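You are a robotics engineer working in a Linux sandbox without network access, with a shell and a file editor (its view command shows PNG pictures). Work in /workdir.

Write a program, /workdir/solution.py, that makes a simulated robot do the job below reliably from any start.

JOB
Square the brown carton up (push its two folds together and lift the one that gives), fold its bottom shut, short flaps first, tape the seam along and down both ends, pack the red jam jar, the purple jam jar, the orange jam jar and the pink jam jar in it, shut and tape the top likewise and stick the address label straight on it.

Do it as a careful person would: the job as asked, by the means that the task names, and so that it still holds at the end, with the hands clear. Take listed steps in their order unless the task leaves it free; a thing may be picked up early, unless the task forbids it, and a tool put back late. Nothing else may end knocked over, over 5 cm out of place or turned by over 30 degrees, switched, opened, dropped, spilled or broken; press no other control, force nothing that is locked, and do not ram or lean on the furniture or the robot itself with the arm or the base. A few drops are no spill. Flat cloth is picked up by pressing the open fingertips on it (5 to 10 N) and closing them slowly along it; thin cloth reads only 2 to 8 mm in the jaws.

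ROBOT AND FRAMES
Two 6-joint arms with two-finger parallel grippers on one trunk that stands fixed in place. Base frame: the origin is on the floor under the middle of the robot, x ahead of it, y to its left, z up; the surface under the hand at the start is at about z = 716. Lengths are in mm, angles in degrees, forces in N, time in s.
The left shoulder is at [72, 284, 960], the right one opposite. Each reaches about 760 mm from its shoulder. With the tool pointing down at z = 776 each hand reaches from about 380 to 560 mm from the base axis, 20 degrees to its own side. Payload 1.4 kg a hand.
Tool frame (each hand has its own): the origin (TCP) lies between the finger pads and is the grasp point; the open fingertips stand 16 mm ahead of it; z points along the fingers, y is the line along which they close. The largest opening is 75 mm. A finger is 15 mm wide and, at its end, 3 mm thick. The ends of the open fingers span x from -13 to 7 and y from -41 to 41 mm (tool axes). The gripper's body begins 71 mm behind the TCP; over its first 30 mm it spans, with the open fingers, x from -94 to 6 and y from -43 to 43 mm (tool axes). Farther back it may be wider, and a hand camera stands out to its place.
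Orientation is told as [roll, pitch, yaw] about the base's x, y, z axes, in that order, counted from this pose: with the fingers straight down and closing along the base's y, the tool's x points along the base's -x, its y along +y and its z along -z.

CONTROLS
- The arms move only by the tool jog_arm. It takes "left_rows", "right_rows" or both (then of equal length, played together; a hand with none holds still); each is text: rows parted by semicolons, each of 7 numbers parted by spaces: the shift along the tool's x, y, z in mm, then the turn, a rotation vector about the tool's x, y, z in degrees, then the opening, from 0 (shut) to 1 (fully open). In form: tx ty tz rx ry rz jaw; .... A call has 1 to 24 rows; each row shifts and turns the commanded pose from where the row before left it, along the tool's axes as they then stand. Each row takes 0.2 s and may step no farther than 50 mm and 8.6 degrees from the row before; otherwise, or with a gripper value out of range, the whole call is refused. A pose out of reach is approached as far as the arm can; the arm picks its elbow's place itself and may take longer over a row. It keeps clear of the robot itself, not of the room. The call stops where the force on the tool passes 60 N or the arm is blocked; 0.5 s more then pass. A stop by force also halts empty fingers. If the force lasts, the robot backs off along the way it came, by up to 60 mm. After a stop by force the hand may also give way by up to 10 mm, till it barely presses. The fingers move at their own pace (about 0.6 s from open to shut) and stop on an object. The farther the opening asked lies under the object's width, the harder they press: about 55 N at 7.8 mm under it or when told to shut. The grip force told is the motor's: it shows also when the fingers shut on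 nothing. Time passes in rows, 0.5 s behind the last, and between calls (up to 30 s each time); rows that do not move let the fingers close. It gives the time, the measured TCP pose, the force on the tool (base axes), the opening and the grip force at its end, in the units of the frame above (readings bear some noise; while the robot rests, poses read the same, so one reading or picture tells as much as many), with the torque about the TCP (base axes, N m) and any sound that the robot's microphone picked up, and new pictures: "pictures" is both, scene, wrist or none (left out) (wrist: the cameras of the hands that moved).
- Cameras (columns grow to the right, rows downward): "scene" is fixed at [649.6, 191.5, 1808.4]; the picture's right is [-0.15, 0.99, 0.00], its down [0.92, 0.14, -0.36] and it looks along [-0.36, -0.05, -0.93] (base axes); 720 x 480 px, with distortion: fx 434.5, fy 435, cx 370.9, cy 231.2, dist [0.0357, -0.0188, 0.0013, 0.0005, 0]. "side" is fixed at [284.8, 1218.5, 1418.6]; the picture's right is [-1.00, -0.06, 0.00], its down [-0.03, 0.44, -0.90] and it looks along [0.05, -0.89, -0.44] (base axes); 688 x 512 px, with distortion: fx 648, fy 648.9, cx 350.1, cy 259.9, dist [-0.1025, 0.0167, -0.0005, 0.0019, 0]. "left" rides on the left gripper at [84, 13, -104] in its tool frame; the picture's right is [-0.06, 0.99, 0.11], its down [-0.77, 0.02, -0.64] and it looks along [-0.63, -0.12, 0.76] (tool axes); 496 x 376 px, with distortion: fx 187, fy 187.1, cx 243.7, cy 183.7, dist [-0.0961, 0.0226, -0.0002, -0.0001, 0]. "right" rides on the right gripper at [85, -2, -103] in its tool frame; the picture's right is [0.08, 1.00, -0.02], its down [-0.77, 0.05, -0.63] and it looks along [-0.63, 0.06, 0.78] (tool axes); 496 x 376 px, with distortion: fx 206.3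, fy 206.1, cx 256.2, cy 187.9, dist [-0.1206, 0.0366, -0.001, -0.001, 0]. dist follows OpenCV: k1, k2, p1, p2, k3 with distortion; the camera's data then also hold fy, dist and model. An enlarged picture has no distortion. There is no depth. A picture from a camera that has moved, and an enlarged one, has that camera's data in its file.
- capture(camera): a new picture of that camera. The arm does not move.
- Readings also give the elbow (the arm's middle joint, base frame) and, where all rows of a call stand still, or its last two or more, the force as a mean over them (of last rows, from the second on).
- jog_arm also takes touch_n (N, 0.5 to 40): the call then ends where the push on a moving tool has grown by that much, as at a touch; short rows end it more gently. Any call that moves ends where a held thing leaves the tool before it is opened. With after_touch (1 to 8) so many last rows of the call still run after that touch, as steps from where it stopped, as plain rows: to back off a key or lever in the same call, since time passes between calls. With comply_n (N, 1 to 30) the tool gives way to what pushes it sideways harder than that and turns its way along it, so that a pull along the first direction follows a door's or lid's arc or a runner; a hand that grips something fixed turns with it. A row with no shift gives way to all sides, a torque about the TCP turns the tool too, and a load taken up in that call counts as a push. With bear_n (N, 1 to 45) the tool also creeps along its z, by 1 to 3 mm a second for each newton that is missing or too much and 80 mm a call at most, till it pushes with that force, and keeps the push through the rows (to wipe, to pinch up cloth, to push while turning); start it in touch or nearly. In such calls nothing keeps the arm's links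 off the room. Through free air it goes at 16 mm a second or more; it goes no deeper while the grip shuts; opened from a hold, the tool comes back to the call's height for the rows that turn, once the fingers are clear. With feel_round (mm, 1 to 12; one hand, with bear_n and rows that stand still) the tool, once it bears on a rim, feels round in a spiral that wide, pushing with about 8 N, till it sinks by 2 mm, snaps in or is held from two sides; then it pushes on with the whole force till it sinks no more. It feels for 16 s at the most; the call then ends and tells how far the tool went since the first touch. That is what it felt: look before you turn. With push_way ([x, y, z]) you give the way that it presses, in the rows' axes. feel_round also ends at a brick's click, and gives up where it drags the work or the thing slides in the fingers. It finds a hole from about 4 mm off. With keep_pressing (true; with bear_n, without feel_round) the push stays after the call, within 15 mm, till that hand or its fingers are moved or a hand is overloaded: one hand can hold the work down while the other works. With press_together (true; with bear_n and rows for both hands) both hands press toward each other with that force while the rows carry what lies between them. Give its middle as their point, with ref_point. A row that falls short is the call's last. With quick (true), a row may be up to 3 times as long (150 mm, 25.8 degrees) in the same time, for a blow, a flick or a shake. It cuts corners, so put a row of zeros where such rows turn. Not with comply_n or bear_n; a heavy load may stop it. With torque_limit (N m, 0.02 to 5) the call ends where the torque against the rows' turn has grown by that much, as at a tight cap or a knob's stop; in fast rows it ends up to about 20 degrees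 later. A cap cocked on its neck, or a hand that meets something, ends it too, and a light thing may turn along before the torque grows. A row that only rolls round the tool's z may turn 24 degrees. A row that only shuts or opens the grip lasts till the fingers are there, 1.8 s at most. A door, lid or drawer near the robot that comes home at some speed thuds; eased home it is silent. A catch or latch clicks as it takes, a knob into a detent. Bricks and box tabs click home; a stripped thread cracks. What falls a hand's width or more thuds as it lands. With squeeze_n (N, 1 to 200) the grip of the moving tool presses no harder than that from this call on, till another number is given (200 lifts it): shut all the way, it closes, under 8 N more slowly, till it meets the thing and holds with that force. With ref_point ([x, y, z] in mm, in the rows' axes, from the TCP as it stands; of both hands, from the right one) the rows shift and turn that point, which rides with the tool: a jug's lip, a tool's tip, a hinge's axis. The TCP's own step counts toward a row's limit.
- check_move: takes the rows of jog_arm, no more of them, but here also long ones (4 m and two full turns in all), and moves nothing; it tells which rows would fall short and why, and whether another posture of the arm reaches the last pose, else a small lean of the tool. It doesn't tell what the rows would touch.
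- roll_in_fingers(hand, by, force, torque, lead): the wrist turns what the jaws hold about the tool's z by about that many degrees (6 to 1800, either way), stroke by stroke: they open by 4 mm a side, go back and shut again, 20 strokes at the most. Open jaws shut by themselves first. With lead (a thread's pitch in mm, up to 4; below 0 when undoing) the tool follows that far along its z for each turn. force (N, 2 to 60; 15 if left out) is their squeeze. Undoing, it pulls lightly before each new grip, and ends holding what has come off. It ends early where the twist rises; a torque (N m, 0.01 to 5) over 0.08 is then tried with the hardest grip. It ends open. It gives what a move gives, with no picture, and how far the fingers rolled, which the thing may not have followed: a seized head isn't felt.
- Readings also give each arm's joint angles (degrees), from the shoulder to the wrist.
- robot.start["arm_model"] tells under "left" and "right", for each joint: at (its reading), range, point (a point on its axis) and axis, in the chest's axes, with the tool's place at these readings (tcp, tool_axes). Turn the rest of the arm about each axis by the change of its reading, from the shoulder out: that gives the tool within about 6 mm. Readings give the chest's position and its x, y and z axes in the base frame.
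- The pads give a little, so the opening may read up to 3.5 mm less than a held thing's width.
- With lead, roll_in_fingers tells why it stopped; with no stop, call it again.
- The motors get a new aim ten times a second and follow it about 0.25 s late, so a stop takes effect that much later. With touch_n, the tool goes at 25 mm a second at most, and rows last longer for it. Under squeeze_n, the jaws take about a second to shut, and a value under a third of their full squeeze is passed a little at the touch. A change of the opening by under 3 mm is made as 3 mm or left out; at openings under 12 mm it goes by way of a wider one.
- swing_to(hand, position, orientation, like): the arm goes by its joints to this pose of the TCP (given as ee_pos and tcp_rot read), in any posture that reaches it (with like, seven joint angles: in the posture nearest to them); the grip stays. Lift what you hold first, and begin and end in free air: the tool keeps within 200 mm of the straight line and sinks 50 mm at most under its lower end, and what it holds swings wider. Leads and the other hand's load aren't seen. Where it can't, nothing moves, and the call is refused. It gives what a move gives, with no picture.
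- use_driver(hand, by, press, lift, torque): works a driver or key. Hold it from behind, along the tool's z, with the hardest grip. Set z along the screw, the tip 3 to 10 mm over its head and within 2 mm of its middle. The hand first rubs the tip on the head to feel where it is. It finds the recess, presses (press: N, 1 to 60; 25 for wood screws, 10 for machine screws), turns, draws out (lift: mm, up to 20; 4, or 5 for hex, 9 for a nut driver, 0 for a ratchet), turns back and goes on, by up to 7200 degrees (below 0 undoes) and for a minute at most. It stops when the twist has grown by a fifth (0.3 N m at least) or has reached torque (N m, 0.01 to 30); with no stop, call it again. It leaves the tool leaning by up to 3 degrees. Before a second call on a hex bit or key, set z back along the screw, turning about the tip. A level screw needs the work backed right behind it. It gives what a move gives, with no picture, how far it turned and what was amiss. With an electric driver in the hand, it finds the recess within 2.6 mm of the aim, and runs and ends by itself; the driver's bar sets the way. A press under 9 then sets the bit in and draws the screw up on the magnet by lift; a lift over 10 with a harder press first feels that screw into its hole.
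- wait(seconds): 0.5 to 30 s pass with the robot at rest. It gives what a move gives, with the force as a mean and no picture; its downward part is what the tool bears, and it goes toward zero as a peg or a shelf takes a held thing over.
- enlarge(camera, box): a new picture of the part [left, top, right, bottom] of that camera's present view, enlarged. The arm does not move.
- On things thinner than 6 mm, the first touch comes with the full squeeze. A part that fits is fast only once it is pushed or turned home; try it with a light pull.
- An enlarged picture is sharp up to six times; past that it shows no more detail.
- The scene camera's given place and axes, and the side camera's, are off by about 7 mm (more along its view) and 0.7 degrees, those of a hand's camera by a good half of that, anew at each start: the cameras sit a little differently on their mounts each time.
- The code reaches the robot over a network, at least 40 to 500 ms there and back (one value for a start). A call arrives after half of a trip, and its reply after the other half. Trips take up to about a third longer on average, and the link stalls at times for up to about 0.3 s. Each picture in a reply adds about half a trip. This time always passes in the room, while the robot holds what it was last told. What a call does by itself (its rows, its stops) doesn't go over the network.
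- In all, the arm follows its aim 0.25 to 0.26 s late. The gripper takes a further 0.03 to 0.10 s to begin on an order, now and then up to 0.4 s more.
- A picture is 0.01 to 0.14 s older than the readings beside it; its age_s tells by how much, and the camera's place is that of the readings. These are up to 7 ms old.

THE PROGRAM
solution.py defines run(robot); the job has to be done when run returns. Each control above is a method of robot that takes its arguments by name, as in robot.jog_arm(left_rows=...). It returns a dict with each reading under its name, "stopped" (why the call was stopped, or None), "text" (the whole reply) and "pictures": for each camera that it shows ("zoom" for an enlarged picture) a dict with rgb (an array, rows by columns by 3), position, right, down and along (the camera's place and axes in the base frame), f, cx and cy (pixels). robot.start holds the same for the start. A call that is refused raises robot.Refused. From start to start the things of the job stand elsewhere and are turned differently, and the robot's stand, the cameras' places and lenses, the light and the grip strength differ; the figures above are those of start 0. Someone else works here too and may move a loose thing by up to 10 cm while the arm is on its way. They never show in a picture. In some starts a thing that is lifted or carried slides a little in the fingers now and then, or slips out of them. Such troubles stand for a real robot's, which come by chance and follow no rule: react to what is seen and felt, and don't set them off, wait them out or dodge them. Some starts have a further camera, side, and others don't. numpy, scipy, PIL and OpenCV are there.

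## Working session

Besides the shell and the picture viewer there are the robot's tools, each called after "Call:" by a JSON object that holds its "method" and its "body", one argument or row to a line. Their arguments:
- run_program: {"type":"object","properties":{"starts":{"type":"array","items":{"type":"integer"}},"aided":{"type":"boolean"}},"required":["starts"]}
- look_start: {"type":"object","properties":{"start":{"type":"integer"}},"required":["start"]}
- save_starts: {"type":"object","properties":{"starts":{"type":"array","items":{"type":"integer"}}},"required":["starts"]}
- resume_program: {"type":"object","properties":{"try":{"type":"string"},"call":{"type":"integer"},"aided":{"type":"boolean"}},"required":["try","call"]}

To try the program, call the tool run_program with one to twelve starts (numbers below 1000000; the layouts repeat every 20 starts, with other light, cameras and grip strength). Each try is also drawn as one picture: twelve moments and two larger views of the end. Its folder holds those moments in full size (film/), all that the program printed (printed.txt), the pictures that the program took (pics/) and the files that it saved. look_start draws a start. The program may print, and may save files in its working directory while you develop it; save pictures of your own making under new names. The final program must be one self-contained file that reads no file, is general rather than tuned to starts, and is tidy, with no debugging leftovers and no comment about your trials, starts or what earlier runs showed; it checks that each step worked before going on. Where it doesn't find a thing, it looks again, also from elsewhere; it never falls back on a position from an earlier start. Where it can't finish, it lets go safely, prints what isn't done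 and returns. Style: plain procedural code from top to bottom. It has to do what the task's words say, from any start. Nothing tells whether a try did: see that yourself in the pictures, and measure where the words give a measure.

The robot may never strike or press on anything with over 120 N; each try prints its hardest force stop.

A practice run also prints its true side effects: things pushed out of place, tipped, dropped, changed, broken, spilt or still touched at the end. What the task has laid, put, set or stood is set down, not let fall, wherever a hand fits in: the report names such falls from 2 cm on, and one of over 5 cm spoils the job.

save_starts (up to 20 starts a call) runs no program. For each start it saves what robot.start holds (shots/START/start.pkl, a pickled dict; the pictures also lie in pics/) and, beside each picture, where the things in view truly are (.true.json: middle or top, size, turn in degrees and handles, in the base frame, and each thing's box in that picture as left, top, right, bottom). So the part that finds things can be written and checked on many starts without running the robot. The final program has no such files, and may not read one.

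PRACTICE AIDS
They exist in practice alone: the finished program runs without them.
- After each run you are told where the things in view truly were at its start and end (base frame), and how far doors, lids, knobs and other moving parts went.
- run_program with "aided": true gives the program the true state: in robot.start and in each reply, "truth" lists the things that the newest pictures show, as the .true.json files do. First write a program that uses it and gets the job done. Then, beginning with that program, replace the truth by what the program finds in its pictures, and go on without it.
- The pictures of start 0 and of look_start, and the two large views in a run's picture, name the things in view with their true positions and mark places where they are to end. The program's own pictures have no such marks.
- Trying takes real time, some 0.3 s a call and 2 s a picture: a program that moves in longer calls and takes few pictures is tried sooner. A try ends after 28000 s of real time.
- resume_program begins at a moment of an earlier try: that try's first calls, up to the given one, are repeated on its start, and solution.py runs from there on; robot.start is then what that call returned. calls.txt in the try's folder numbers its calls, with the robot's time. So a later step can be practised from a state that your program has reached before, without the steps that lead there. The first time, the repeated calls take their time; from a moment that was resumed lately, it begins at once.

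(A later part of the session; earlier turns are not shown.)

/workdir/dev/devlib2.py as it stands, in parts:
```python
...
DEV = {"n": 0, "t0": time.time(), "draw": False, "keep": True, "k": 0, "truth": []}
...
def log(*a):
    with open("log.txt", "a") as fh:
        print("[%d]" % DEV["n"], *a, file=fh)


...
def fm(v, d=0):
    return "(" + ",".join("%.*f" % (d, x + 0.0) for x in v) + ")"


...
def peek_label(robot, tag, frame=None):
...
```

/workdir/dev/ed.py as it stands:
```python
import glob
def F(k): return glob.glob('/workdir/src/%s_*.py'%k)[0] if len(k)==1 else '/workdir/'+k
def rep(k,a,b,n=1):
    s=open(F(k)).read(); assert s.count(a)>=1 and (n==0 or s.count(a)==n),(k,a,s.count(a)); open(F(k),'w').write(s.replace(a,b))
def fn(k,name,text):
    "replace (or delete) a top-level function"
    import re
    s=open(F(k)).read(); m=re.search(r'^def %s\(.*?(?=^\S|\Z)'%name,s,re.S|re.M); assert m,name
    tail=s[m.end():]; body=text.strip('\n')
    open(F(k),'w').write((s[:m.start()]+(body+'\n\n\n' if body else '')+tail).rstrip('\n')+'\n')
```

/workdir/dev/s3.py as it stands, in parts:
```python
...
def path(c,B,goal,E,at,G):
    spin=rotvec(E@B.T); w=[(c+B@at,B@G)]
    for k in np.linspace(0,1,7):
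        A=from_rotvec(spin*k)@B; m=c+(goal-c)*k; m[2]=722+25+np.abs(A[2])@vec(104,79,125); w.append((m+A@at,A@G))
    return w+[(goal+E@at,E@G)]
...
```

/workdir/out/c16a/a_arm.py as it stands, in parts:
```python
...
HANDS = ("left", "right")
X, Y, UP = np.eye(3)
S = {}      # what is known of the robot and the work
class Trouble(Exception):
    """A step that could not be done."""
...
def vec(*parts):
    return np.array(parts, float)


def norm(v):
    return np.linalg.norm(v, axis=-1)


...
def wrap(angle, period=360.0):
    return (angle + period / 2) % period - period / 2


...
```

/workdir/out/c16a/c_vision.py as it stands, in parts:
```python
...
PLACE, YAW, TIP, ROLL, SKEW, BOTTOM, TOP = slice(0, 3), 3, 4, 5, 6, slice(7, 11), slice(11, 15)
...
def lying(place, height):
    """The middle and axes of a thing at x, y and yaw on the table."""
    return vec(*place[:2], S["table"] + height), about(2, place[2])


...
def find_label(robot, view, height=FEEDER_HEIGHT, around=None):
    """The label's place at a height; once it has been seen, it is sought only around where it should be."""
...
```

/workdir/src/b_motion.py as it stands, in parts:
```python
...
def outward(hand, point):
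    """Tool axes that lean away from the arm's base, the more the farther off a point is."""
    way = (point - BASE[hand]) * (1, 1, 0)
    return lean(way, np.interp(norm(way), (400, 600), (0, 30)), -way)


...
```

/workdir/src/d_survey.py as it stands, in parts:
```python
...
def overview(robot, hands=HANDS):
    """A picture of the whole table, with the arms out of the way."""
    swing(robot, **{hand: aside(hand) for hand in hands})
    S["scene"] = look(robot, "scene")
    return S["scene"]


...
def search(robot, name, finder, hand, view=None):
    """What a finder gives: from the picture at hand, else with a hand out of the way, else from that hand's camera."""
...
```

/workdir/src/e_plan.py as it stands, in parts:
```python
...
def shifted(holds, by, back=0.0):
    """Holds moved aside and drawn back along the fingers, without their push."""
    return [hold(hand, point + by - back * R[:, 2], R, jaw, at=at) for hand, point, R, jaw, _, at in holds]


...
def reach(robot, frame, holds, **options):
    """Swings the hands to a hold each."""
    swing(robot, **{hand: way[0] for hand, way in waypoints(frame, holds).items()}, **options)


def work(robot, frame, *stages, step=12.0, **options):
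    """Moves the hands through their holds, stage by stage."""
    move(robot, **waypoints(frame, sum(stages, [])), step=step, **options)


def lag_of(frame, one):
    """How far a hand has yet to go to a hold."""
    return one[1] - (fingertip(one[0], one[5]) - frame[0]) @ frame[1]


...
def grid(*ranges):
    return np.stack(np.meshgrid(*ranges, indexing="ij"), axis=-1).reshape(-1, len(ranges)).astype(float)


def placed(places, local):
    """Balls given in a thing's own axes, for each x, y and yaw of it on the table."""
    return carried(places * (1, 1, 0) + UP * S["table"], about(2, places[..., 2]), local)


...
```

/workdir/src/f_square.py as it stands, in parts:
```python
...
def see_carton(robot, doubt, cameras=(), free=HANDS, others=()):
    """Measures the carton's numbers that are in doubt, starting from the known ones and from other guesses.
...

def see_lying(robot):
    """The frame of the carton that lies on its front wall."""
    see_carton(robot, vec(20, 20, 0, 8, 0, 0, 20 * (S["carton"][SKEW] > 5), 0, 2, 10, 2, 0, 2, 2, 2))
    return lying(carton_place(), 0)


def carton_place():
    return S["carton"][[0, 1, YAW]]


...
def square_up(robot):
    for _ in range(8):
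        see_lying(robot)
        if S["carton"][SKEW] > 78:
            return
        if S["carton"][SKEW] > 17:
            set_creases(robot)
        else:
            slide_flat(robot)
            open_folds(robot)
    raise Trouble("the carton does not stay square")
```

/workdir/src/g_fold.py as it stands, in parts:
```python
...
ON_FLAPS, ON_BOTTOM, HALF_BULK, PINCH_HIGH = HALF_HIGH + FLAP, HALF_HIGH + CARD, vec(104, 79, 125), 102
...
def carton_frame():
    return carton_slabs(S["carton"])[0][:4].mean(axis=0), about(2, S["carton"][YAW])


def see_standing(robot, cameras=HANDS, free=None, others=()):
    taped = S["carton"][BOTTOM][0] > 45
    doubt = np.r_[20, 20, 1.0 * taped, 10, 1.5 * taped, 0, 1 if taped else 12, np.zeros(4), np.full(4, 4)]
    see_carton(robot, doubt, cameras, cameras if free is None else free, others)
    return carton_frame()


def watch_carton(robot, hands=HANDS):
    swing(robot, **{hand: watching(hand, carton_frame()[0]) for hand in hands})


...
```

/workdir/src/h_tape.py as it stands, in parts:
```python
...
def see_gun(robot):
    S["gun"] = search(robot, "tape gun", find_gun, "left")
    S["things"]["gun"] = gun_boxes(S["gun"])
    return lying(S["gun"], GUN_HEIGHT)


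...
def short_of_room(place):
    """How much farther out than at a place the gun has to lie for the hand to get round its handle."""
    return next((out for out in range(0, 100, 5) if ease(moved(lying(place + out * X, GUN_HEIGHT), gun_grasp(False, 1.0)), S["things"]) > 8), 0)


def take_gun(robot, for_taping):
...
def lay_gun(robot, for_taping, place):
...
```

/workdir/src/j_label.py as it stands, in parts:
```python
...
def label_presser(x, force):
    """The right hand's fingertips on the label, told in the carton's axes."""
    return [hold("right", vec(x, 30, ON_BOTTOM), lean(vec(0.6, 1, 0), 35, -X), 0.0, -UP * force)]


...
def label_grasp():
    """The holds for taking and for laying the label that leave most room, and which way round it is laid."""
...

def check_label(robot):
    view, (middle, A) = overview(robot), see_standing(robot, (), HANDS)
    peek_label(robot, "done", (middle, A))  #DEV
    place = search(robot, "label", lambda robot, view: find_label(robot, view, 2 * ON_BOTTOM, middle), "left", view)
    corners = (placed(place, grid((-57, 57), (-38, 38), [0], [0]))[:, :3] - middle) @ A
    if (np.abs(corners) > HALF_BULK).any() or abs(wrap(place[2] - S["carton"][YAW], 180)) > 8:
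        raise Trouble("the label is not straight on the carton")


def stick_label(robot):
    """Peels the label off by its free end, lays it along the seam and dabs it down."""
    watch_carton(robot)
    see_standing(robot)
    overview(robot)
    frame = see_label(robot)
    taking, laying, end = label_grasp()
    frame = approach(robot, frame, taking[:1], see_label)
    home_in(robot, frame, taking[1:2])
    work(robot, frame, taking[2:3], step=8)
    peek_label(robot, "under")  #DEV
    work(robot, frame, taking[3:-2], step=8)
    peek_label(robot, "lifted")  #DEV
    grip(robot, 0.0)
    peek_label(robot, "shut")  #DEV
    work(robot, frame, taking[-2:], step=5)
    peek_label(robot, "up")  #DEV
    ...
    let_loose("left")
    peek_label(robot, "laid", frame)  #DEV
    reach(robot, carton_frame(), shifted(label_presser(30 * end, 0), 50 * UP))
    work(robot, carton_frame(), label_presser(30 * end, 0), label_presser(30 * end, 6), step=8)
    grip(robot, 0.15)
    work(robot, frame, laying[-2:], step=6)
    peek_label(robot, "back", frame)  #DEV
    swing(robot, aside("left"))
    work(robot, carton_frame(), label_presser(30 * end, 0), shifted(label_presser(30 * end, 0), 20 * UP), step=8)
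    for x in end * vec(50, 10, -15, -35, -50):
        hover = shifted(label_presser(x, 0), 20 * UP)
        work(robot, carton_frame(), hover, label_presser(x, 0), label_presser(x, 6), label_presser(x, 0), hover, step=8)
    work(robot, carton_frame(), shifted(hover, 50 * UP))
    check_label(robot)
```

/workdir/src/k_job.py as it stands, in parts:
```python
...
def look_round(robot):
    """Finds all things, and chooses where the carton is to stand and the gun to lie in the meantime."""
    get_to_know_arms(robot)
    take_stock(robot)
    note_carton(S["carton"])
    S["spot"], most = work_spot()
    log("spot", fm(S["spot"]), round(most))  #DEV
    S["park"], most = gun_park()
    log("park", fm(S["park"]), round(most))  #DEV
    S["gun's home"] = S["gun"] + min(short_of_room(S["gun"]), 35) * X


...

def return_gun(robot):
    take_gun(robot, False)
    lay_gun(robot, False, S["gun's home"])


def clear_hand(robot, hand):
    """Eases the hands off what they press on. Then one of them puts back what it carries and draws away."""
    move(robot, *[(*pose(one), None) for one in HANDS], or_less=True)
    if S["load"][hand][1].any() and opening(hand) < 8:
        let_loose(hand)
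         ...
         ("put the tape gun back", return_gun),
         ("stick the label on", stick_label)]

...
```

```bash
cd /workdir && cat /tmp/o1 /tmp/o2 | grep -o "TROUBLE.*\|Error.*\|EXC.*" | cut -c1-150 | sort | uniq -c; sed -n '216,430p' src/c_vision.py
```

```text
     18 TROUBLE maximum recursion depth exceeded [('shut_and_tape', 31), ('tape_seam', 131), ('<lambda>', 7), ('<lambda>', 7), ('<lambda>', 7), ('<lambda>', 7
        for width in (reach, reach / 2, reach / 3, reach / 4, reach / 4):
            weighted = slopes.T / (1 + ((miss + slopes @ change) / width) ** 2) ** 2 / (2 + reach)
            cover = np.linalg.inv(weighted @ slopes + np.diag(1 / doubt[free] ** 2))
            change = -cover @ (weighted @ miss + (numbers - guess)[free] / doubt[free] ** 2)
        numbers[free] += change
    draw_fit(views, model(numbers), marks)  #DEV
    return numbers, cover, (np.abs(miss + slopes @ change) < 2.5).sum() / max(len(seen), 12)


# ---------------------------------------------------------------- the carton

# The carton's numbers: the middle of its front wall, its turn (yaw, tip, roll), the angle between its walls,
# and the angles of the bottom flaps and the top flaps on the front, right, back and left wall.
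PLACE, YAW, TIP, ROLL, SKEW, BOTTOM, TOP = slice(0, 3), 3, 4, 5, 6, slice(7, 11), slice(11, 15)
CARD = 3.5
HALF_LONG, HALF_SHORT, HALF_HIGH, FLAP = 101.75, 76.75, 48.2, 76.2


def carton_axes(numbers):
    return about(2, numbers[YAW]) @ about(0, numbers[TIP]) @ about(1, numbers[ROLL])


def carton_slabs(numbers):
    """The four walls and eight flaps as middles, axes and half sizes."""
    skew = numbers[SKEW]
    rise, long, short = vec(cos(skew), 0, sin(skew)), 100 + sin(skew) * CARD / 2, 75 + sin(skew) * CARD / 2
    layer = UP * CARD * max(cos(skew), 0) ** 2
    middles = np.array([0 * X, long * X + short * rise, 2 * short * rise + layer, short * rise - long * X + layer])
    A = about(1, -vec(0, skew, 180, 180 + skew))
    widths, hinges = vec(100, 75, 100, 75), HALF_HIGH - vec(0, 3.8, 0, 3.8)
    slabs = [(middles, A, np.column_stack([widths, hinges, np.full(4, CARD / 2)]))]
    for end, angles in ((-1, numbers[BOTTOM]), (1, numbers[TOP])):
        F = A @ about(0, end * angles)
        slabs.append((middles + end * (hinges[:, None] * Y + FLAP / 2 * F[..., 1]), F,
                      np.column_stack([widths - 3, np.full(4, FLAP / 2), np.full(4, CARD / 2)])))
    middles, A, halves = map(np.concatenate, zip(*slabs))
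    return numbers[PLACE] + middles @ carton_axes(numbers).T, carton_axes(numbers) @ A, halves


def upper_face(numbers):
    """The upper face of the flat carton, as slabs without thickness."""
    middles, A, halves = (part[[2, 3, 6, 7, 10, 11]] for part in carton_slabs(numbers))
    return middles + UP * CARD / 2, A, halves * (1, 1, 0.01)


def find_flat_carton(view):
    """The numbers of the flat carton in a picture of the whole table, or None."""
    score, (x, y, yaw) = best_match(from_above(view, card), lambda x, y: 3 * oblong(x, y, 350, 249) - 2 * oblong(x, y, 382, 281),
                                    np.arange(-150, -30, 3), 240)
    if score < 0.5:
        return None
    guess = np.r_[x - 75 * cos(yaw), y - 75 * sin(yaw), S["table"] + CARD / 2, yaw, 0, 0, 2, np.zeros(8)]
    return fit([view], brown, upper_face, guess, np.r_[20, 20, 0, 5, np.zeros(11)], (16, 10))[0]


# ---------------------------------------------------------------- the other things

# In the tape gun's own axes: x from the handle to the nose, z up as it lies, counted from the middle of the tape's width.
GUN_HEIGHT, HUB, HANDLE, ROLLER = 25.0, vec(37, 11, 0), vec(-91, -17, 0), vec(142, -48, 0)
GUN_BALLS = np.array([(x, -17, 0, 17) for x in range(-145, -20, 24)] + [(37 + 27 * cos(k), 11 + 27 * sin(k), 2, 30) for k in range(0, 360, 45)]
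                     + [(-25, -20, -8, 20), (70, -42, -8, 20), (105, -25, 0, 24), (128, -52, 0, 25), (138, -42, 0, 22)], float)
FEEDER_HEIGHT, TRAY_FLOOR = 75.0, 5.5
JAR_SHAPE = 2.84       # a jar's height over its lid's radius


def joined(*parts):
    return tuple(map(np.concatenate, zip(*parts)))


def slab(middle, A, half):
    return middle[None], A[None], vec(*half)[None]


def disc(middle, radius, A=np.eye(3)):
    return np.tile(middle, (8, 1)), A @ about(2, np.arange(0, 180, 22.5)), np.tile(vec(radius, radius / 5, 0.1), (8, 1))


def lying(place, height):
    """The middle and axes of a thing at x, y and yaw on the table."""
    return vec(*place[:2], S["table"] + height), about(2, place[2])


def gun_red(middle, A):
    return joined(slab(middle + A @ HANDLE, A, (66, 11.5, 10)), disc(middle + A @ (HUB + 25 * UP), 36.5, A))


def gun_boxes(place):
    middle, A = lying(place, GUN_HEIGHT)
    return [(middle + A @ at, A, half) for at, half in ((HANDLE, vec(68, 14, 16)), (HUB, vec(52, 52, 33)), (vec(115, -40, 0), vec(40, 32, 28)))]


def find_gun(robot, view):
    def shape(x, y):
        off = np.hypot(x - HUB[0], y - HUB[1])
        return 1.5 * (off < 36) - 0.5 * (off < 52) + 2 * oblong(x + 91, y + 17, 130, 24) - 0.5 * oblong(x + 91, y + 17, 150, 56)

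    score, place = best_match(from_above(view, red, 38), shape, np.arange(-180, 180, 5), 172)
    if score > 0.55:
        near = look(robot, "scene", lying(place, 30)[0], 190) if view["camera"] == "scene" else view
        place, cover, share = fit([near], red, lambda x: gun_red(*lying(x, GUN_HEIGHT)), place, vec(10, 10, 5), (10, 5, 3))
        log("gun", fm(place, 1), "%.2f %.2f %.2f" % (score, share, cover[2, 2]))  #DEV
        return place if share > 0.6 and cover[2, 2] < 1 else None


def find_label(robot, view, height=FEEDER_HEIGHT, around=None):
    """The label's place at a height; once it has been seen, it is sought only around where it should be."""
    seen, around = from_above(view, white, height), S.get("label") if around is None else around
    if around is not None:
        seen[norm(table_grid(MAP_X, MAP_Y)[..., :2] - around[:2]) > 185] = -1
    score, place = best_match(seen, lambda x, y: 1.7 * oblong(x, y, 114, 76) - 0.7 * oblong(x, y, 146, 112), np.arange(-85, 95, 5), 96)
    if score > 0.55:
        near = look(robot, "scene", lying(place, height)[0], 120) if view["camera"] == "scene" else view
        place, _, share = fit([near], white, lambda x: slab(*lying(x, height), (57, 38, 0.1)), place, vec(10, 10, 5), (8, 4, 3))
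        log("label", fm(place, 1), "%.2f %.2f" % (score, share))  #DEV
        return place if share > 0.72 else None


def feeder_boxes(place):
    middle, A = lying(place, FEEDER_HEIGHT)
    return [(middle + A @ vec(26, 0, -38), A, vec(60, 61, 38)), (middle, A, vec(57, 38, 1))]


def tray_boxes(place):
    return [(*lying(place, 8), vec(place[3], place[3], 16) / 2)]


def find_tray(_, view):
    seen = -from_above(view, green, 10) * (S["on table"] > 0)
    seen[covered(view, carton_slabs(S["carton"])) | (MAP_Y > 100)] = -1
    found = []
    for size in range(172, 220, 8):
        score, place = best_match(seen, lambda x, y: 4 * oblong(x, y, size, size) - 3 * oblong(x, y, size + 28, size + 28), np.arange(-45, 45, 3), 168)
        found.append((score, *place, size - 8))
    log("tray", fm(max(found), 2))  #DEV
    return vec(*max(found)[1:]) if max(found)[0] > 0.5 else None


def find_lids(view, around, reach, height, radii=np.arange(21, 28, 0.5), clearness=0.48):
    """The round edges of a lid's size near a place, as x, y, z and radius, the clearest first."""
    steps, (x, y), found = np.arange(-reach, reach + 1.0), np.mgrid[-30:31, -30:31], []
    points = table_grid(around[0] + steps, around[1] + steps, height)
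    light = cv2.GaussianBlur(np.log(sample(view["rgb"], project(view, points)) + 10), (0, 0), 0.6)
    edges = np.nan_to_num(((np.gradient(light, axis=0) + 1j * np.gradient(light, axis=1)) ** 2).sum(axis=2))
    edges /= np.abs(edges) + 0.01
    for radius in radii:
        ring = np.exp(-(np.hypot(x, y) - radius) ** 2 + 2j * np.arctan2(y, x))
        score = (cv2.filter2D(edges.real, -1, ring.real) + cv2.filter2D(edges.imag, -1, ring.imag)) / np.abs(ring).sum()
        peaks = (score > clearness) & (score == cv2.dilate(score, np.ones((9, 9))))
        found += [(value, *point, radius) for value, point in zip(score[peaks], points[peaks])]
    lids = []
    for value, *lid in sorted(found, reverse=True):
        if all(norm(known[:2] - lid[:2]) > 40 for known in lids):
            tell_lid(view, value, lid)  #DEV
            lids.append(vec(*lid))
    return lids


def largest_patch(mask):
    """The corners, in x and y, of the hull round a map's largest patch."""
    patch = max(cv2.findContours(mask.astype(np.uint8), cv2.RETR_EXTERNAL, cv2.CHAIN_APPROX_SIMPLE)[0], key=cv2.contourArea, default=None)
    if patch is None or cv2.contourArea(patch) * CELL ** 2 < 12000:
        return np.zeros((0, 2))
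    return cv2.approxPolyDP(cv2.convexHull(patch), 2, True)[:, 0, ::-1] * CELL + (MAP_X[0], MAP_Y[0])


def find_placard(view, known):
    """A box that holds the placard, leaning back from the line of its foot."""
    pale = from_above(view, lambda hues: np.minimum(hues[..., 0] - hues[..., 1] / 3 - 0.05, -yellow(hues))) > 0
    pale &= ~known & (S["on table"] > 8) & (MAP_X > 500)[:, None]
    corners = largest_patch(cv2.morphologyEx(cv2.medianBlur(pale.astype(np.uint8), 7), cv2.MORPH_OPEN, np.ones((7, 7))))
    sides = [(one, two) for one, two in zip(corners, np.roll(corners, 1, axis=0)) if abs(one[1] - two[1]) > 180]
    if not sides:
        return [(vec(800, 0, S["table"]), np.eye(3), vec(200, 600, 280))]
    one, two = sorted(min(sides, key=lambda side: side[0][0] + side[1][0]), key=lambda corner: corner[1])
    A = about(2, atan(*(two - one)[::-1]) - 90) @ about(1, 15)
    return [(vec(*(one + two) / 2, S["table"]) + A @ vec(60, 0, 150), A, vec(60, norm(two - one) / 2 + 15, 150))]


def find_cloth(view):
    corners = largest_patch((from_above(view, yellow) > 0) & (S["on table"] > 0) & (MAP_X > 500)[:, None])
    if len(corners) < 3:
        return []
    middle, size, yaw = cv2.minAreaRect(corners.astype(np.float32))
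    return [(*lying((*middle, yaw), 8), vec(*size, 16) / 2)]


def find_bench():
    """A box for the higher furniture that begins at the table's right end."""
    top = table_grid(MAP_X, MAP_Y)[S["on table"] > 0]
    right, left = (top[np.abs(top[:, 1] - y) < CELL, 0].min() for y in (-250, 350))
    A = about(2, atan(right - left, 600))
    return [(A @ vec(400, (top @ A)[:, 1].min() - 295, S["table"]), A, vec(700, 300, 175))]


def distance_inside(mask):
    inner, outer = (cv2.distanceTransform(part.astype(np.uint8), cv2.DIST_L2, 5) for part in (mask, ~mask))
    return (inner - outer) * CELL


def on_map(chart, points):
    i, j = (np.clip(np.rint((points[..., k] - axis[0]) / CELL).astype(int), 0, len(axis) - 1) for k, axis in enumerate((MAP_X, MAP_Y)))
    return chart[i, j]


def find_table(view):
    """A map of how far each place lies inside the table's edge."""
    bare = cv2.medianBlur(from_above(view, green), 3) > 0
    count, labels, sizes, _ = cv2.connectedComponentsWithStats(cv2.morphologyEx(bare.astype(np.uint8), cv2.MORPH_OPEN, np.ones((3, 3))))
    middle = np.unique(labels[(MAP_X > 300) & (MAP_X < 650)][:, np.abs(MAP_Y) < 380])
    bare = np.isin(labels, [k for k in middle if k and sizes[k, cv2.CC_STAT_AREA] > 300])
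    hull = cv2.fillConvexPoly(np.zeros(bare.shape, np.uint8), cv2.convexHull(np.argwhere(bare)[:, ::-1].astype(np.int32)), 1)
    return distance_inside(hull > 0)
```

```bash
cd /workdir && python3 - <<'EOF'
import sys; sys.path.insert(0,'dev')
from ed import *
rep('dev/whole.txt','_tf=tape_far_half;','_tf=globals().setdefault("_tf0",tape_far_half);')
rep('dev/whole.txt','return_gun,stick_label)','return_gun,lay_label,press_label)')
fn('f','see_lying','''def see_lying(robot, skews=()):
    """The frame of the carton that lies on its front wall."""
    others = [np.r_[S["carton"][:SKEW], skew, S["carton"][SKEW + 1:]] for skew in skews]
    see_carton(robot, vec(20, 20, 0, 8, 0, 0, 20 * (S["carton"][SKEW] > 5), 0, 2, 10, 2, 0, 2, 2, 2), others=others)
    return lying(carton_place(), 0)
''')
rep('f','''    for _ in range(8):
        see_lying(robot)
''','''    for _ in range(8):
        see_lying(robot, (24, 10, 45, 66) if S["carton"][SKEW] > 5 else ())
''')
fn('j','check_label','')
rep('j','''def stick_label(robot):
    """Peels the label off by its free end, lays it along the seam and dabs it down."""
    watch_carton(robot)
    see_standing(robot)
    overview(robot)
''','''def lay_label(robot):
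    """Peels the label off by its free end and lays it along the seam."""
    watch_carton(robot)
    middle, _ = see_standing(robot)
    if find_label(robot, overview(robot), 2 * ON_BOTTOM, middle) is not None and S["failures"]:
        return
''')
rep('j','''    work(robot, carton_frame(), label_presser(30 * end, 0), shifted(label_presser(30 * end, 0), 20 * UP), step=8)
    for x in end * vec(50, 10, -15, -35, -50):
        hover = shifted(label_presser(x, 0), 20 * UP)
        work(robot, carton_frame(), hover, label_presser(x, 0), label_presser(x, 6), label_presser(x, 0), hover, step=8)
    work(robot, carton_frame(), shifted(hover, 50 * UP))
    check_label(robot)
''','''    work(robot, carton_frame(), label_presser(30 * end, 0), shifted(label_presser(30 * end, 0), 30 * UP), step=8)
    S["dabs"] = end * vec(50, 10, -15, -35, -50)


def check_label(robot):
    view, (middle, A) = overview(robot), see_standing(robot, (), HANDS)
    peek_label(robot, "done", (middle, A))  #DEV
    place = search(robot, "label", lambda robot, view: find_label(robot, view, 2 * ON_BOTTOM, middle), "left", view)
    corners = (placed(place, grid((-57, 57), (-38, 38), [0], [0]))[:, :3] - middle) @ A
    if (np.abs(corners) > HALF_BULK).any() or abs(wrap(place[2] - S["carton"][YAW], 180)) > 8:
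        raise Trouble("the label is not straight on the carton")


def press_label(robot):
    """Dabs the label down toward the end by which it was held."""
    frame = carton_frame()
    reach(robot, frame, shifted(label_presser(S["dabs"][0], 0), (30 + 40 * (S["failures"] > 0)) * UP))
    for x in S["dabs"]:
        hover = shifted(label_presser(x, 0), 20 * UP)
        work(robot, frame, hover, label_presser(x, 0), label_presser(x, 6), label_presser(x, 0), hover, step=8)
    work(robot, frame, shifted(hover, 50 * UP))
    S["dabs"] = vec(0, 22, 38, 50, 0, -22, -38, -50)
    check_label(robot)
''')
rep('k','''         ("stick the label on", stick_label)]''','''         ("lay the label on", lay_label),
         ("press the label down", press_label)]''')
rep('k','''    lay_gun(robot, False, S["gun's home"])
''','''    lay_gun(robot, False, S["gun's home"])
    see_gun(robot)
    miss = S["gun"] - S["gun's home"]
    log("gun back", fm(miss))  #DEV
    if norm(miss[:2]) > 14 + 6 * S["failures"] or abs(wrap(miss[2])) > 15:
        raise Trouble("the tape gun is not back in its place")
''')
EOF
python3 - <<'EOF'
import re,glob,numpy as np
for f in sorted(glob.glob('/workdir/runs/09[0-3]_start*/log.txt')):
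    t=open(f).read()
    g=[np.array(eval(m)) for m in re.findall(r'\] gun (\([-\d.,]+\))',t.split('@ taken')[0])]
    l=re.findall(r'@ laid gun (\([-\d.,]+\)) y(-?\d+)',t.split('===== 12')[-1]) if '===== 12' in t else []
    if g: print(f[14:-8].replace('_start','/'),'%.0f'%np.linalg.norm((g[-1]-g[0])[:2]),*(['%.0f'%np.linalg.norm(np.array(eval(l[-1][0]))[:2]-g[0][:2])] if l else []),end='; ')
EOF
./mk && dev/dr dev/whole.txt 1900 2>&1 | sed 's/|loo.*|sta//; s/\[[0-9]*\]//g; s/seam 0 0//g' | cut -c1-150
```

```text
090/42 0 11; 090/43 0 7; 090/44 0 10; 090/45 0 9; 090/51 0; 090/53 0; 090/54 0; 090/55 0 7; 090/56 0; 090/57 0; 090/59 0 5; 090/60 73 34; 091/41 0; 091/46 0; 091/47 0 5; 091/48 0; 091/49 0 9; 091/51 0; 091/52 0; 091/53 0; 091/54 0; 091/57 0; 091/58 0; 091/60 72; 092/61 0 7; 092/63 0 8; 092/66 0 10; 092/68 0 9; 092/70 0 9; 092/71 0 11; 092/72 0 9; 092/73 0 11; 092/74 0; 092/77 0 9; 092/78 0 9; 092/80 76 36; 093/100 72 37; 093/62 0 16; 093/64 0 7; 093/65 0 10; 093/67 0; 093/69 0 11; 093/75 0 4; 093/76 0 5; 093/79 0 4; 093/81 0 9; 093/83 0; 093/93 0 10; 0 23s  pinch left 60 0 25 |shu  |tur ~lean l 18 |shu  |ret g82 gun back (0,0,0) |lay |pre
1 23s  pinch left 52 5 25 |shu  |tur |shu  |ret g26 gun back (0,0,0) |lay |pre
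2 27s  pinch right 52 20 25 |shu  |tur |shu  |ret g135 gun back (0,0,0) |lay |pre
3 29s  pinch left 68 0 25 |shu  |tur |shu  |ret g86 gun back (0,0,0) |lay |pre
4 19s  pinch left 44 5 25 |shu  |tur |shu  |ret g114 gun back (0,0,0) |lay |pre
5 31s  pinch right 52 15 25 |shu  |tur |shu  |ret g162 gun back (0,0,0) |lay |pre
6 21s  pinch left 52 15 25 |shu  |tur |shu  |ret g173 gun back (0,0,0) |lay |pre
7 19s  pinch left 44 10 25 |shu  |tur |shu  |ret g49 gun back (0,0,0) |lay |pre
8 30s  pinch right 52 15 25 |shu  |tur |shu  |ret g151 gun back (0,0,0) |lay |pre
9 26s  pinch right 52 15 25 |shu  |tur |shu  |ret g121 gun back (0,0,0) |lay |pre
10 29s  pinch left 52 15 24 |shu  |tur |shu  |ret g109 gun back (0,0,0) |lay |pre
11 28s  pinch left 60 0 25 |shu  |tur ~lean l 19 |shu  |ret g79 gun back (0,0,0) |lay |pre
12 18s  pinch left 52 0 25 |shu  |tur |shu  |ret g13 gun back (0,0,0) |lay |pre
13 23s  pinch left 68 0 17 |shu  |tur ~lean l 20 |shu  |ret g90 gun back (0,0,0) |lay |pre
14 21s  pinch left 52 0 25 |shu  |tur |shu  |ret g34 gun back (0,0,0) |lay |pre
15 19s  pinch left 44 10 25 |shu  |tur |shu  |ret g108 gun back (0,0,0) |lay |pre
16 19s  pinch left 44 15 23 |shu  |tur |shu  |ret g49 gun back (0,0,0) |lay |pre
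17 19s  pinch left 60 0 25 |shu  |tur |shu  |ret g49 gun back (0,0,0) |lay |pre
18 27s  pinch right 52 15 25 |shu  |tur |shu  |ret g129 gun back (0,0,0) |lay |pre
19 33s  pinch right 52 15 25 |shu  |tur |shu  |ret g154 gun back (0,0,0) |lay |pre
```

```bash
cd /workdir && python3 - <<'EOF'
import sys; sys.path.insert(0,'dev')
from ed import *
rep('j','''    middle, _ = see_standing(robot)
    if find_label(robot, overview(robot), 2 * ON_BOTTOM, middle) is not None and S["failures"]:
        return
''','''    (middle, _), view = see_standing(robot), overview(robot)
    if "label's end" in S and find_label(robot, view, 2 * ON_BOTTOM, middle) is not None:
        return
''')
rep('j','''    taking, laying, end = label_grasp()
''','''    taking, laying, end = label_grasp()
    S["label's end"] = end
''')
rep('j','''    S["dabs"] = end * vec(50, 10, -15, -35, -50)
''','')
fn('j','press_label','''def press_label(robot):
    """Dabs the label down toward the end by which it was held; at a second go, from its middle outward."""
    frame, dabs = carton_frame(), vec(0, 22, 38, 50, 0, -22, -38, -50) if S["failures"] else S["label's end"] * vec(50, 10, -15, -35, -50)
    if S["failures"]:
        reach(robot, frame, shifted(label_presser(0, 0), 70 * UP))
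    for x in dabs:
        hover = shifted(label_presser(x, 0), 20 * UP)
        work(robot, frame, hover, label_presser(x, 0), label_presser(x, 6), label_presser(x, 0), hover, step=8)
    work(robot, frame, shifted(hover, 50 * UP))
    check_label(robot)
''')
rep('j','''    if S["failures"]:
        reach(robot, frame, shifted(label_presser(0, 0), 70 * UP))''','''    if norm(lag_of(frame, *label_presser(0, 0))) > 60:
        reach(robot, frame, shifted(label_presser(dabs[0], 0), 70 * UP))''')
rep('j','shifted(label_presser(30 * end, 0), 30 * UP), step=8)','shifted(label_presser(30 * end, 0), 20 * UP), step=8)')
fn('k','return_gun','''def return_gun(robot):
    home = S["gun's home"]
    take_gun(robot, False)
    lay_gun(robot, False, home + min(short_of_room(home), 35) * X)
    see_gun(robot)
    log("gun back", fm(S["gun"] - home))  #DEV
    if norm((S["gun"] - home)[:2]) > 45 or abs(wrap(S["gun"][2] - home[2])) > 20:
        raise Trouble("the tape gun is not back in its place")
''')
rep('k','''S["gun's home"] = S["gun"] + min(short_of_room(S["gun"]), 35) * X''','''S["gun's home"] = S["gun"]''')
EOF
./mk && python3 dev/dry2.py "$(cat dev/whole.txt)" "[0,12]" | sed 's/|loo.*|sta//' | cut -c1-250; mkdir -p out/c17a && cp src/*.py out/c17a/
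```

```text
0 24s  pinch left 60 0 25 |shu [88]seam 0 0 |tur [126]~lean l 18 |shu [169]seam 0 0 |ret g96 [216]gun back (25,0,0) |lay |pre
12 18s  pinch left 52 0 25 |shu [82]seam 0 0 |tur |shu [165]seam 0 0 |ret g13 [214]gun back (0,0,0) |lay |pre
```

Call:
{"method": "run_program", "body": {
  "starts": [83,86,88,90,91,92,54,97,98,67,85,89],
  "aided": true
}}

```text
start 83: the program ran to its end; ended at 1217 s after 658 calls; force stops 0; side effects: none; picture: runs/098_start83/film.png
truly, at the start (base frame, mm): jam jar middle [354.0, -365.0, 765.0], turned 19.0 degrees; brown carton inside top [303.0, 29.0, 805.0], turned -114.0 degrees; jam jar middle [258.0, -346.0, 765.0], turned 100.0 degrees; jam jar middle [233.0, -450.0, 765.0], turned -85.0 degrees; jam jar middle [310.0, -451.0, 765.0], turned -69.0 degrees; address label middle [369.0, 367.0, 802.0], turned -103.0 degrees; brown carton left bottom flap middle [276.0, 69.0, 735.0], turned to 0.0 degrees (shut 90.0, open 0.0); brown carton front bottom flap middle [263.0, 47.0, 728.0], turned to 0.0 degrees (shut 90.0, open 0.0); brown carton left wall middle [352.0, 36.0, 735.0], turned to 2.0 degrees (shut 90.0, open 0.0); brown carton back bottom flap middle [203.0, -90.0, 737.0], turned to 0.0 degrees (shut 90.0, open 0.0); brown carton back top flap middle [361.0, -159.0, 737.0], turned to 0.0 degrees (shut 90.0, open 0.0); brown carton right wall middle [272.0, -148.0, 731.0], turned to 2.0 degrees (shut 90.0, open 0.0); brown carton back wall middle [282.0, -125.0, 737.0], turned to 178.0 degrees (shut 90.0, open 0.0); jar tray middle [278.0, -410.0, 733.0], turned -106.0 degrees; brown carton left top flap middle [427.0, 3.0, 735.0], turned to 0.0 degrees (shut 90.0, open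 0.0); brown carton right bottom flap middle [196.0, -115.0, 731.0], turned to -0.0 degrees (shut 90.0, open 0.0)
truly, at the end (base frame, mm): brown carton middle [446.0, -94.0, 776.0], turned -145.0 degrees; jam jar middle [419.0, 26.0, 767.0], turned -37.0 degrees; brown carton inside top [402.0, -31.0, 734.0], turned -145.0 degrees; jam jar middle [457.0, -32.0, 767.0], turned -74.0 degrees; jam jar middle [344.0, -30.0, 767.0], turned -140.0 degrees; jam jar middle [385.0, -83.0, 767.0], turned 55.0 degrees; address label middle [388.0, -4.0, 826.0], turned 125.0 degrees; hand towel middle [149.0, -846.0, 887.0], its own corners [[-4.0, -1072.0, 887.0], [295.0, -1070.0, 887.0], [296.0, -628.0, 887.0], [-3.0, -630.0, 887.0]], 100% lying open; soap bar drawer middle [180.0, -783.0, 782.0], slid to 0.0 (shut 0.0, open 270.0); jar tray middle [278.0, -410.0, 733.0], turned -106.0 degrees
truly, parts that move: brown carton left bottom flap turns from 90 (shut) to 0 (open) degrees: 0 at the start, -3.3 to 98 on the way, 89.7 at the end; brown carton front bottom flap turns from 90 (shut) to 0 (open) degrees: 0 at the start, -2.2 to 90.3 on the way, 90 at the end; brown carton left wall turns from 90 (shut) to 0 (open) degrees: 2 at the start, 2 to 107.1 on the way, 89.2 at the end; brown carton back bottom flap turns from 90 (shut) to 0 (open) degrees: 0 at the start, -83.3 to 90.3 on the way, 90 at the end; brown carton back top flap turns from 90 (shut) to 0 (open) degrees: 0 at the start, -6.9 to 90.3 on the way, 90.1 at the end; brown carton right wall turns from 90 (shut) to 0 (open) degrees: 2 at the start, 2 to 135 on the way, 89.2 at the end; brown carton back wall turns from 90 (shut) to 0 (open) degrees: 178 at the start, 45 to 178 on the way, 90.8 at the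 end; brown carton left top flap turns from 90 (shut) to 0 (open) degrees: 0 at the start, -3.1 to 98.5 on the way, 89.8 at the end
The carton is packed, taped and labelled.

start 86: the program ran to its end; ended at 1301 s after 640 calls; force stops 0; side effects: none; picture: runs/098_start86/film.png
truly, at the start (base frame, mm): brown carton middle [403.0, 57.0, 726.0], turned -77.0 degrees; jam jar middle [435.0, -270.0, 765.0], turned -175.0 degrees; brown carton inside top [362.0, 48.0, 803.0], turned -77.0 degrees; jam jar middle [530.0, -333.0, 765.0], turned -123.0 degrees; jam jar middle [535.0, -263.0, 765.0], turned -13.0 degrees; jam jar middle [437.0, -339.0, 765.0], turned 102.0 degrees; address label middle [500.0, 518.0, 799.0], turned -106.0 degrees; hand towel middle [317.0, -743.0, 885.0], its own corners [[172.0, -975.0, 885.0], [471.0, -962.0, 885.0], [456.0, -520.0, 885.0], [157.0, -532.0, 885.0]], 100% lying open; soap bar drawer middle [345.0, -678.0, 780.0], slid to 0.0 (shut 0.0, open 270.0); red tape gun middle [466.0, 323.0, 753.0], turned 4.0 degrees; label feeder middle [525.0, 511.0, 762.0], turned -106.0 degrees; jar tray middle [491.0, -297.0, 730.0], turned 9.0 degrees; brown carton left wall middle [397.0, 82.0, 733.0], turned to 2.0 degrees (shut 90.0, open 0.0); brown carton left bottom flap middle [317.0, 64.0, 733.0], turned to 0.0 degrees (shut 90.0, open 0.0); brown carton left top flap middle [478.0, 100.0, 733.0], turned to 0.0 degrees (shut 90.0, open 0.0); brown carton right bottom flap middle [361.0, -132.0, 729.0], turned to -0.0 degrees (shut 90.0, open 0.0)
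truly, at the end (base frame, mm): brown carton middle [474.0, -113.0, 774.0], turned -148.0 degrees; jam jar middle [450.0, 9.0, 767.0], turned 66.0 degrees; brown carton inside top [433.0, -48.0, 732.0], turned -148.0 degrees; jam jar middle [487.0, -49.0, 767.0], turned 59.0 degrees; jam jar middle [378.0, -45.0, 767.0], turned -71.0 degrees; jam jar middle [414.0, -100.0, 767.0], turned -136.0 degrees; address label middle [419.0, -23.0, 826.0], turned 122.0 degrees; hand towel middle [317.0, -743.0, 885.0], its own corners [[172.0, -975.0, 885.0], [471.0, -962.0, 885.0], [456.0, -520.0, 885.0], [157.0, -532.0, 885.0]], 100% lying open; soap bar drawer middle [345.0, -678.0, 780.0], slid to 0.0 (shut 0.0, open 270.0)
truly, parts that move: soap bar drawer slides from 0 (shut) to 270 (open) mm: 0 at the start, 0 to 0 on the way, 0 at the end; brown carton left wall turns from 90 (shut) to 0 (open) degrees: 2 at the start, 2 to 135 on the way, 90.2 at the end; brown carton left bottom flap turns from 90 (shut) to 0 (open) degrees: 0 at the start, -2.5 to 101.9 on the way, 89.7 at the end; brown carton left top flap turns from 90 (shut) to 0 (open) degrees: 0 at the start, -1.9 to 100.5 on the way, 89.7 at the end; brown carton right bottom flap turns from 90 (shut) to 0 (open) degrees: -0 at the start, -0.5 to 103.6 on the way, 89.7 at the end; moth block drawer slides from 0 (shut) to 270 (open) mm: 0 at the start, 0 to 0 on the way, 0 at the end; brown carton back bottom flap turns from 90 (shut) to 0 (open) degrees: 0 at the start, -64.2 to 90.3 on the way, 90 at the end; brown carton back wall turns from 90 (shut) to 0 (open) degrees: 178 at the start, 45 to 178 on the way, 89.8 at the end
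The carton is packed, taped and labelled.

start 88: the program ran to its end; ended at 1213 s after 636 calls; force stops 0; side effects: none; picture: runs/098_start88/film.png
truly, at the start (base frame, mm): brown carton middle [490.0, 56.0, 728.0], turned -92.0 degrees; jam jar middle [404.0, -410.0, 764.0], turned 81.0 degrees; brown carton inside top [448.0, 58.0, 805.0], turned -92.0 degrees; jam jar middle [425.0, -314.0, 764.0], turned 14.0 degrees; jam jar middle [522.0, -363.0, 764.0], turned -23.0 degrees; jam jar middle [469.0, -422.0, 764.0], turned -18.0 degrees; address label middle [417.0, 453.0, 802.0], turned -76.0 degrees; label feeder middle [442.0, 459.0, 764.0], turned -76.0 degrees; hand towel middle [326.0, -770.0, 887.0], its own corners [[190.0, -1007.0, 887.0], [488.0, -983.0, 887.0], [457.0, -541.0, 887.0], [159.0, -565.0, 887.0]], 100% lying open; red tape gun middle [457.0, 305.0, 755.0], turned -5.0 degrees; soap bar drawer middle [352.0, -704.0, 782.0], slid to 0.0 (shut 0.0, open 270.0); jar tray middle [469.0, -369.0, 733.0], turned -112.0 degrees; brown carton left bottom flap middle [408.0, 84.0, 735.0], turned to 0.0 degrees (shut 90.0, open 0.0); brown carton front bottom flap middle [404.0, 59.0, 728.0], turned to 0.0 degrees (shut 90.0, open 0.0); brown carton left wall middle [491.0, 81.0, 735.0], turned to 2.0 degrees (shut 90.0, open 0.0)
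truly, at the end (base frame, mm): brown carton middle [377.0, 25.0, 776.0], turned 32.0 degrees; jam jar middle [437.0, 14.0, 766.0], turned 23.0 degrees; brown carton inside top [418.0, -40.0, 734.0], turned 32.0 degrees; jam jar middle [475.0, -46.0, 766.0], turned 136.0 degrees; jam jar middle [359.0, -38.0, 766.0], turned -92.0 degrees; jam jar middle [399.0, -95.0, 766.0], turned 105.0 degrees; address label middle [400.0, -13.0, 828.0], turned 122.0 degrees; hand towel middle [326.0, -770.0, 887.0], its own corners [[190.0, -1007.0, 887.0], [488.0, -983.0, 887.0], [457.0, -541.0, 887.0], [159.0, -565.0, 887.0]], 100% lying open; soap bar drawer middle [352.0, -704.0, 782.0], slid to 0.0 (shut 0.0, open 270.0)
truly, parts that move: soap bar drawer slides from 0 (shut) to 270 (open) mm: 0 at the start, 0 to 0 on the way, 0 at the end; brown carton left bottom flap turns from 90 (shut) to 0 (open) degrees: 0 at the start, -0.1 to 104.2 on the way, 89.7 at the end; brown carton front bottom flap turns from 90 (shut) to 0 (open) degrees: 0 at the start, -0.1 to 90.3 on the way, 90 at the end; brown carton left wall turns from 90 (shut) to 0 (open) degrees: 2 at the start, 2 to 135 on the way, 89.8 at the end; brown carton back bottom flap turns from 90 (shut) to 0 (open) degrees: 0 at the start, -78.1 to 90.3 on the way, 90 at the end; brown carton right bottom flap turns from 90 (shut) to 0 (open) degrees: -0 at the start, -2.2 to 101.6 on the way, 89.7 at the end; brown carton back wall turns from 90 (shut) to 0 (open) degrees: 178 at the start, 45 to 178 on the way, 90.2 at the end; brown carton right wall turns from 90 (shut) to 0 (open) degrees: 2 at the start, 2 to 135 on the way, 89.8 at the end
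The carton is packed, taped and labelled.

start 90: the program ran to its end; ended at 920 s after 466 calls; force stops 0; side effects: none; picture: runs/098_start90/film.png
truly, at the start (base frame, mm): brown carton middle [360.0, 188.0, 722.0], turned -88.0 degrees; jam jar middle [407.0, -265.0, 759.0], turned -36.0 degrees; brown carton inside top [318.0, 187.0, 799.0], turned -88.0 degrees; jam jar middle [459.0, -202.0, 759.0], turned -87.0 degrees; jam jar middle [336.0, -184.0, 759.0], turned -140.0 degrees; jam jar middle [422.0, -131.0, 759.0], turned 127.0 degrees; address label middle [370.0, 560.0, 796.0], turned -51.0 degrees; hand towel middle [337.0, -679.0, 881.0], its own corners [[210.0, -920.0, 881.0], [507.0, -886.0, 881.0], [460.0, -446.0, 881.0], [163.0, -480.0, 881.0]], 100% lying open; soap bar drawer middle [361.0, -612.0, 776.0], slid to 0.0 (shut 0.0, open 270.0); brown carton left wall middle [359.0, 214.0, 729.0], turned to 2.0 degrees (shut 90.0, open 0.0); brown carton left bottom flap middle [277.0, 210.0, 729.0], turned to 0.0 degrees (shut 90.0, open 0.0); brown carton front bottom flap middle [274.0, 185.0, 722.0], turned to 0.0 degrees (shut 90.0, open 0.0); brown carton left top flap middle [442.0, 217.0, 729.0], turned to 0.0 degrees (shut 90.0, open 0.0); brown carton front top flap middle [447.0, 192.0, 722.0], turned to 0.0 degrees (shut 90.0, open 0.0); brown carton back wall middle [366.0, 39.0, 731.0], turned to 178.0 degrees (shut 90.0, open 0.0); brown carton back bottom flap middle [280.0, 35.0, 731.0], turned to 0.0 degrees (shut 90.0, open 0.0)
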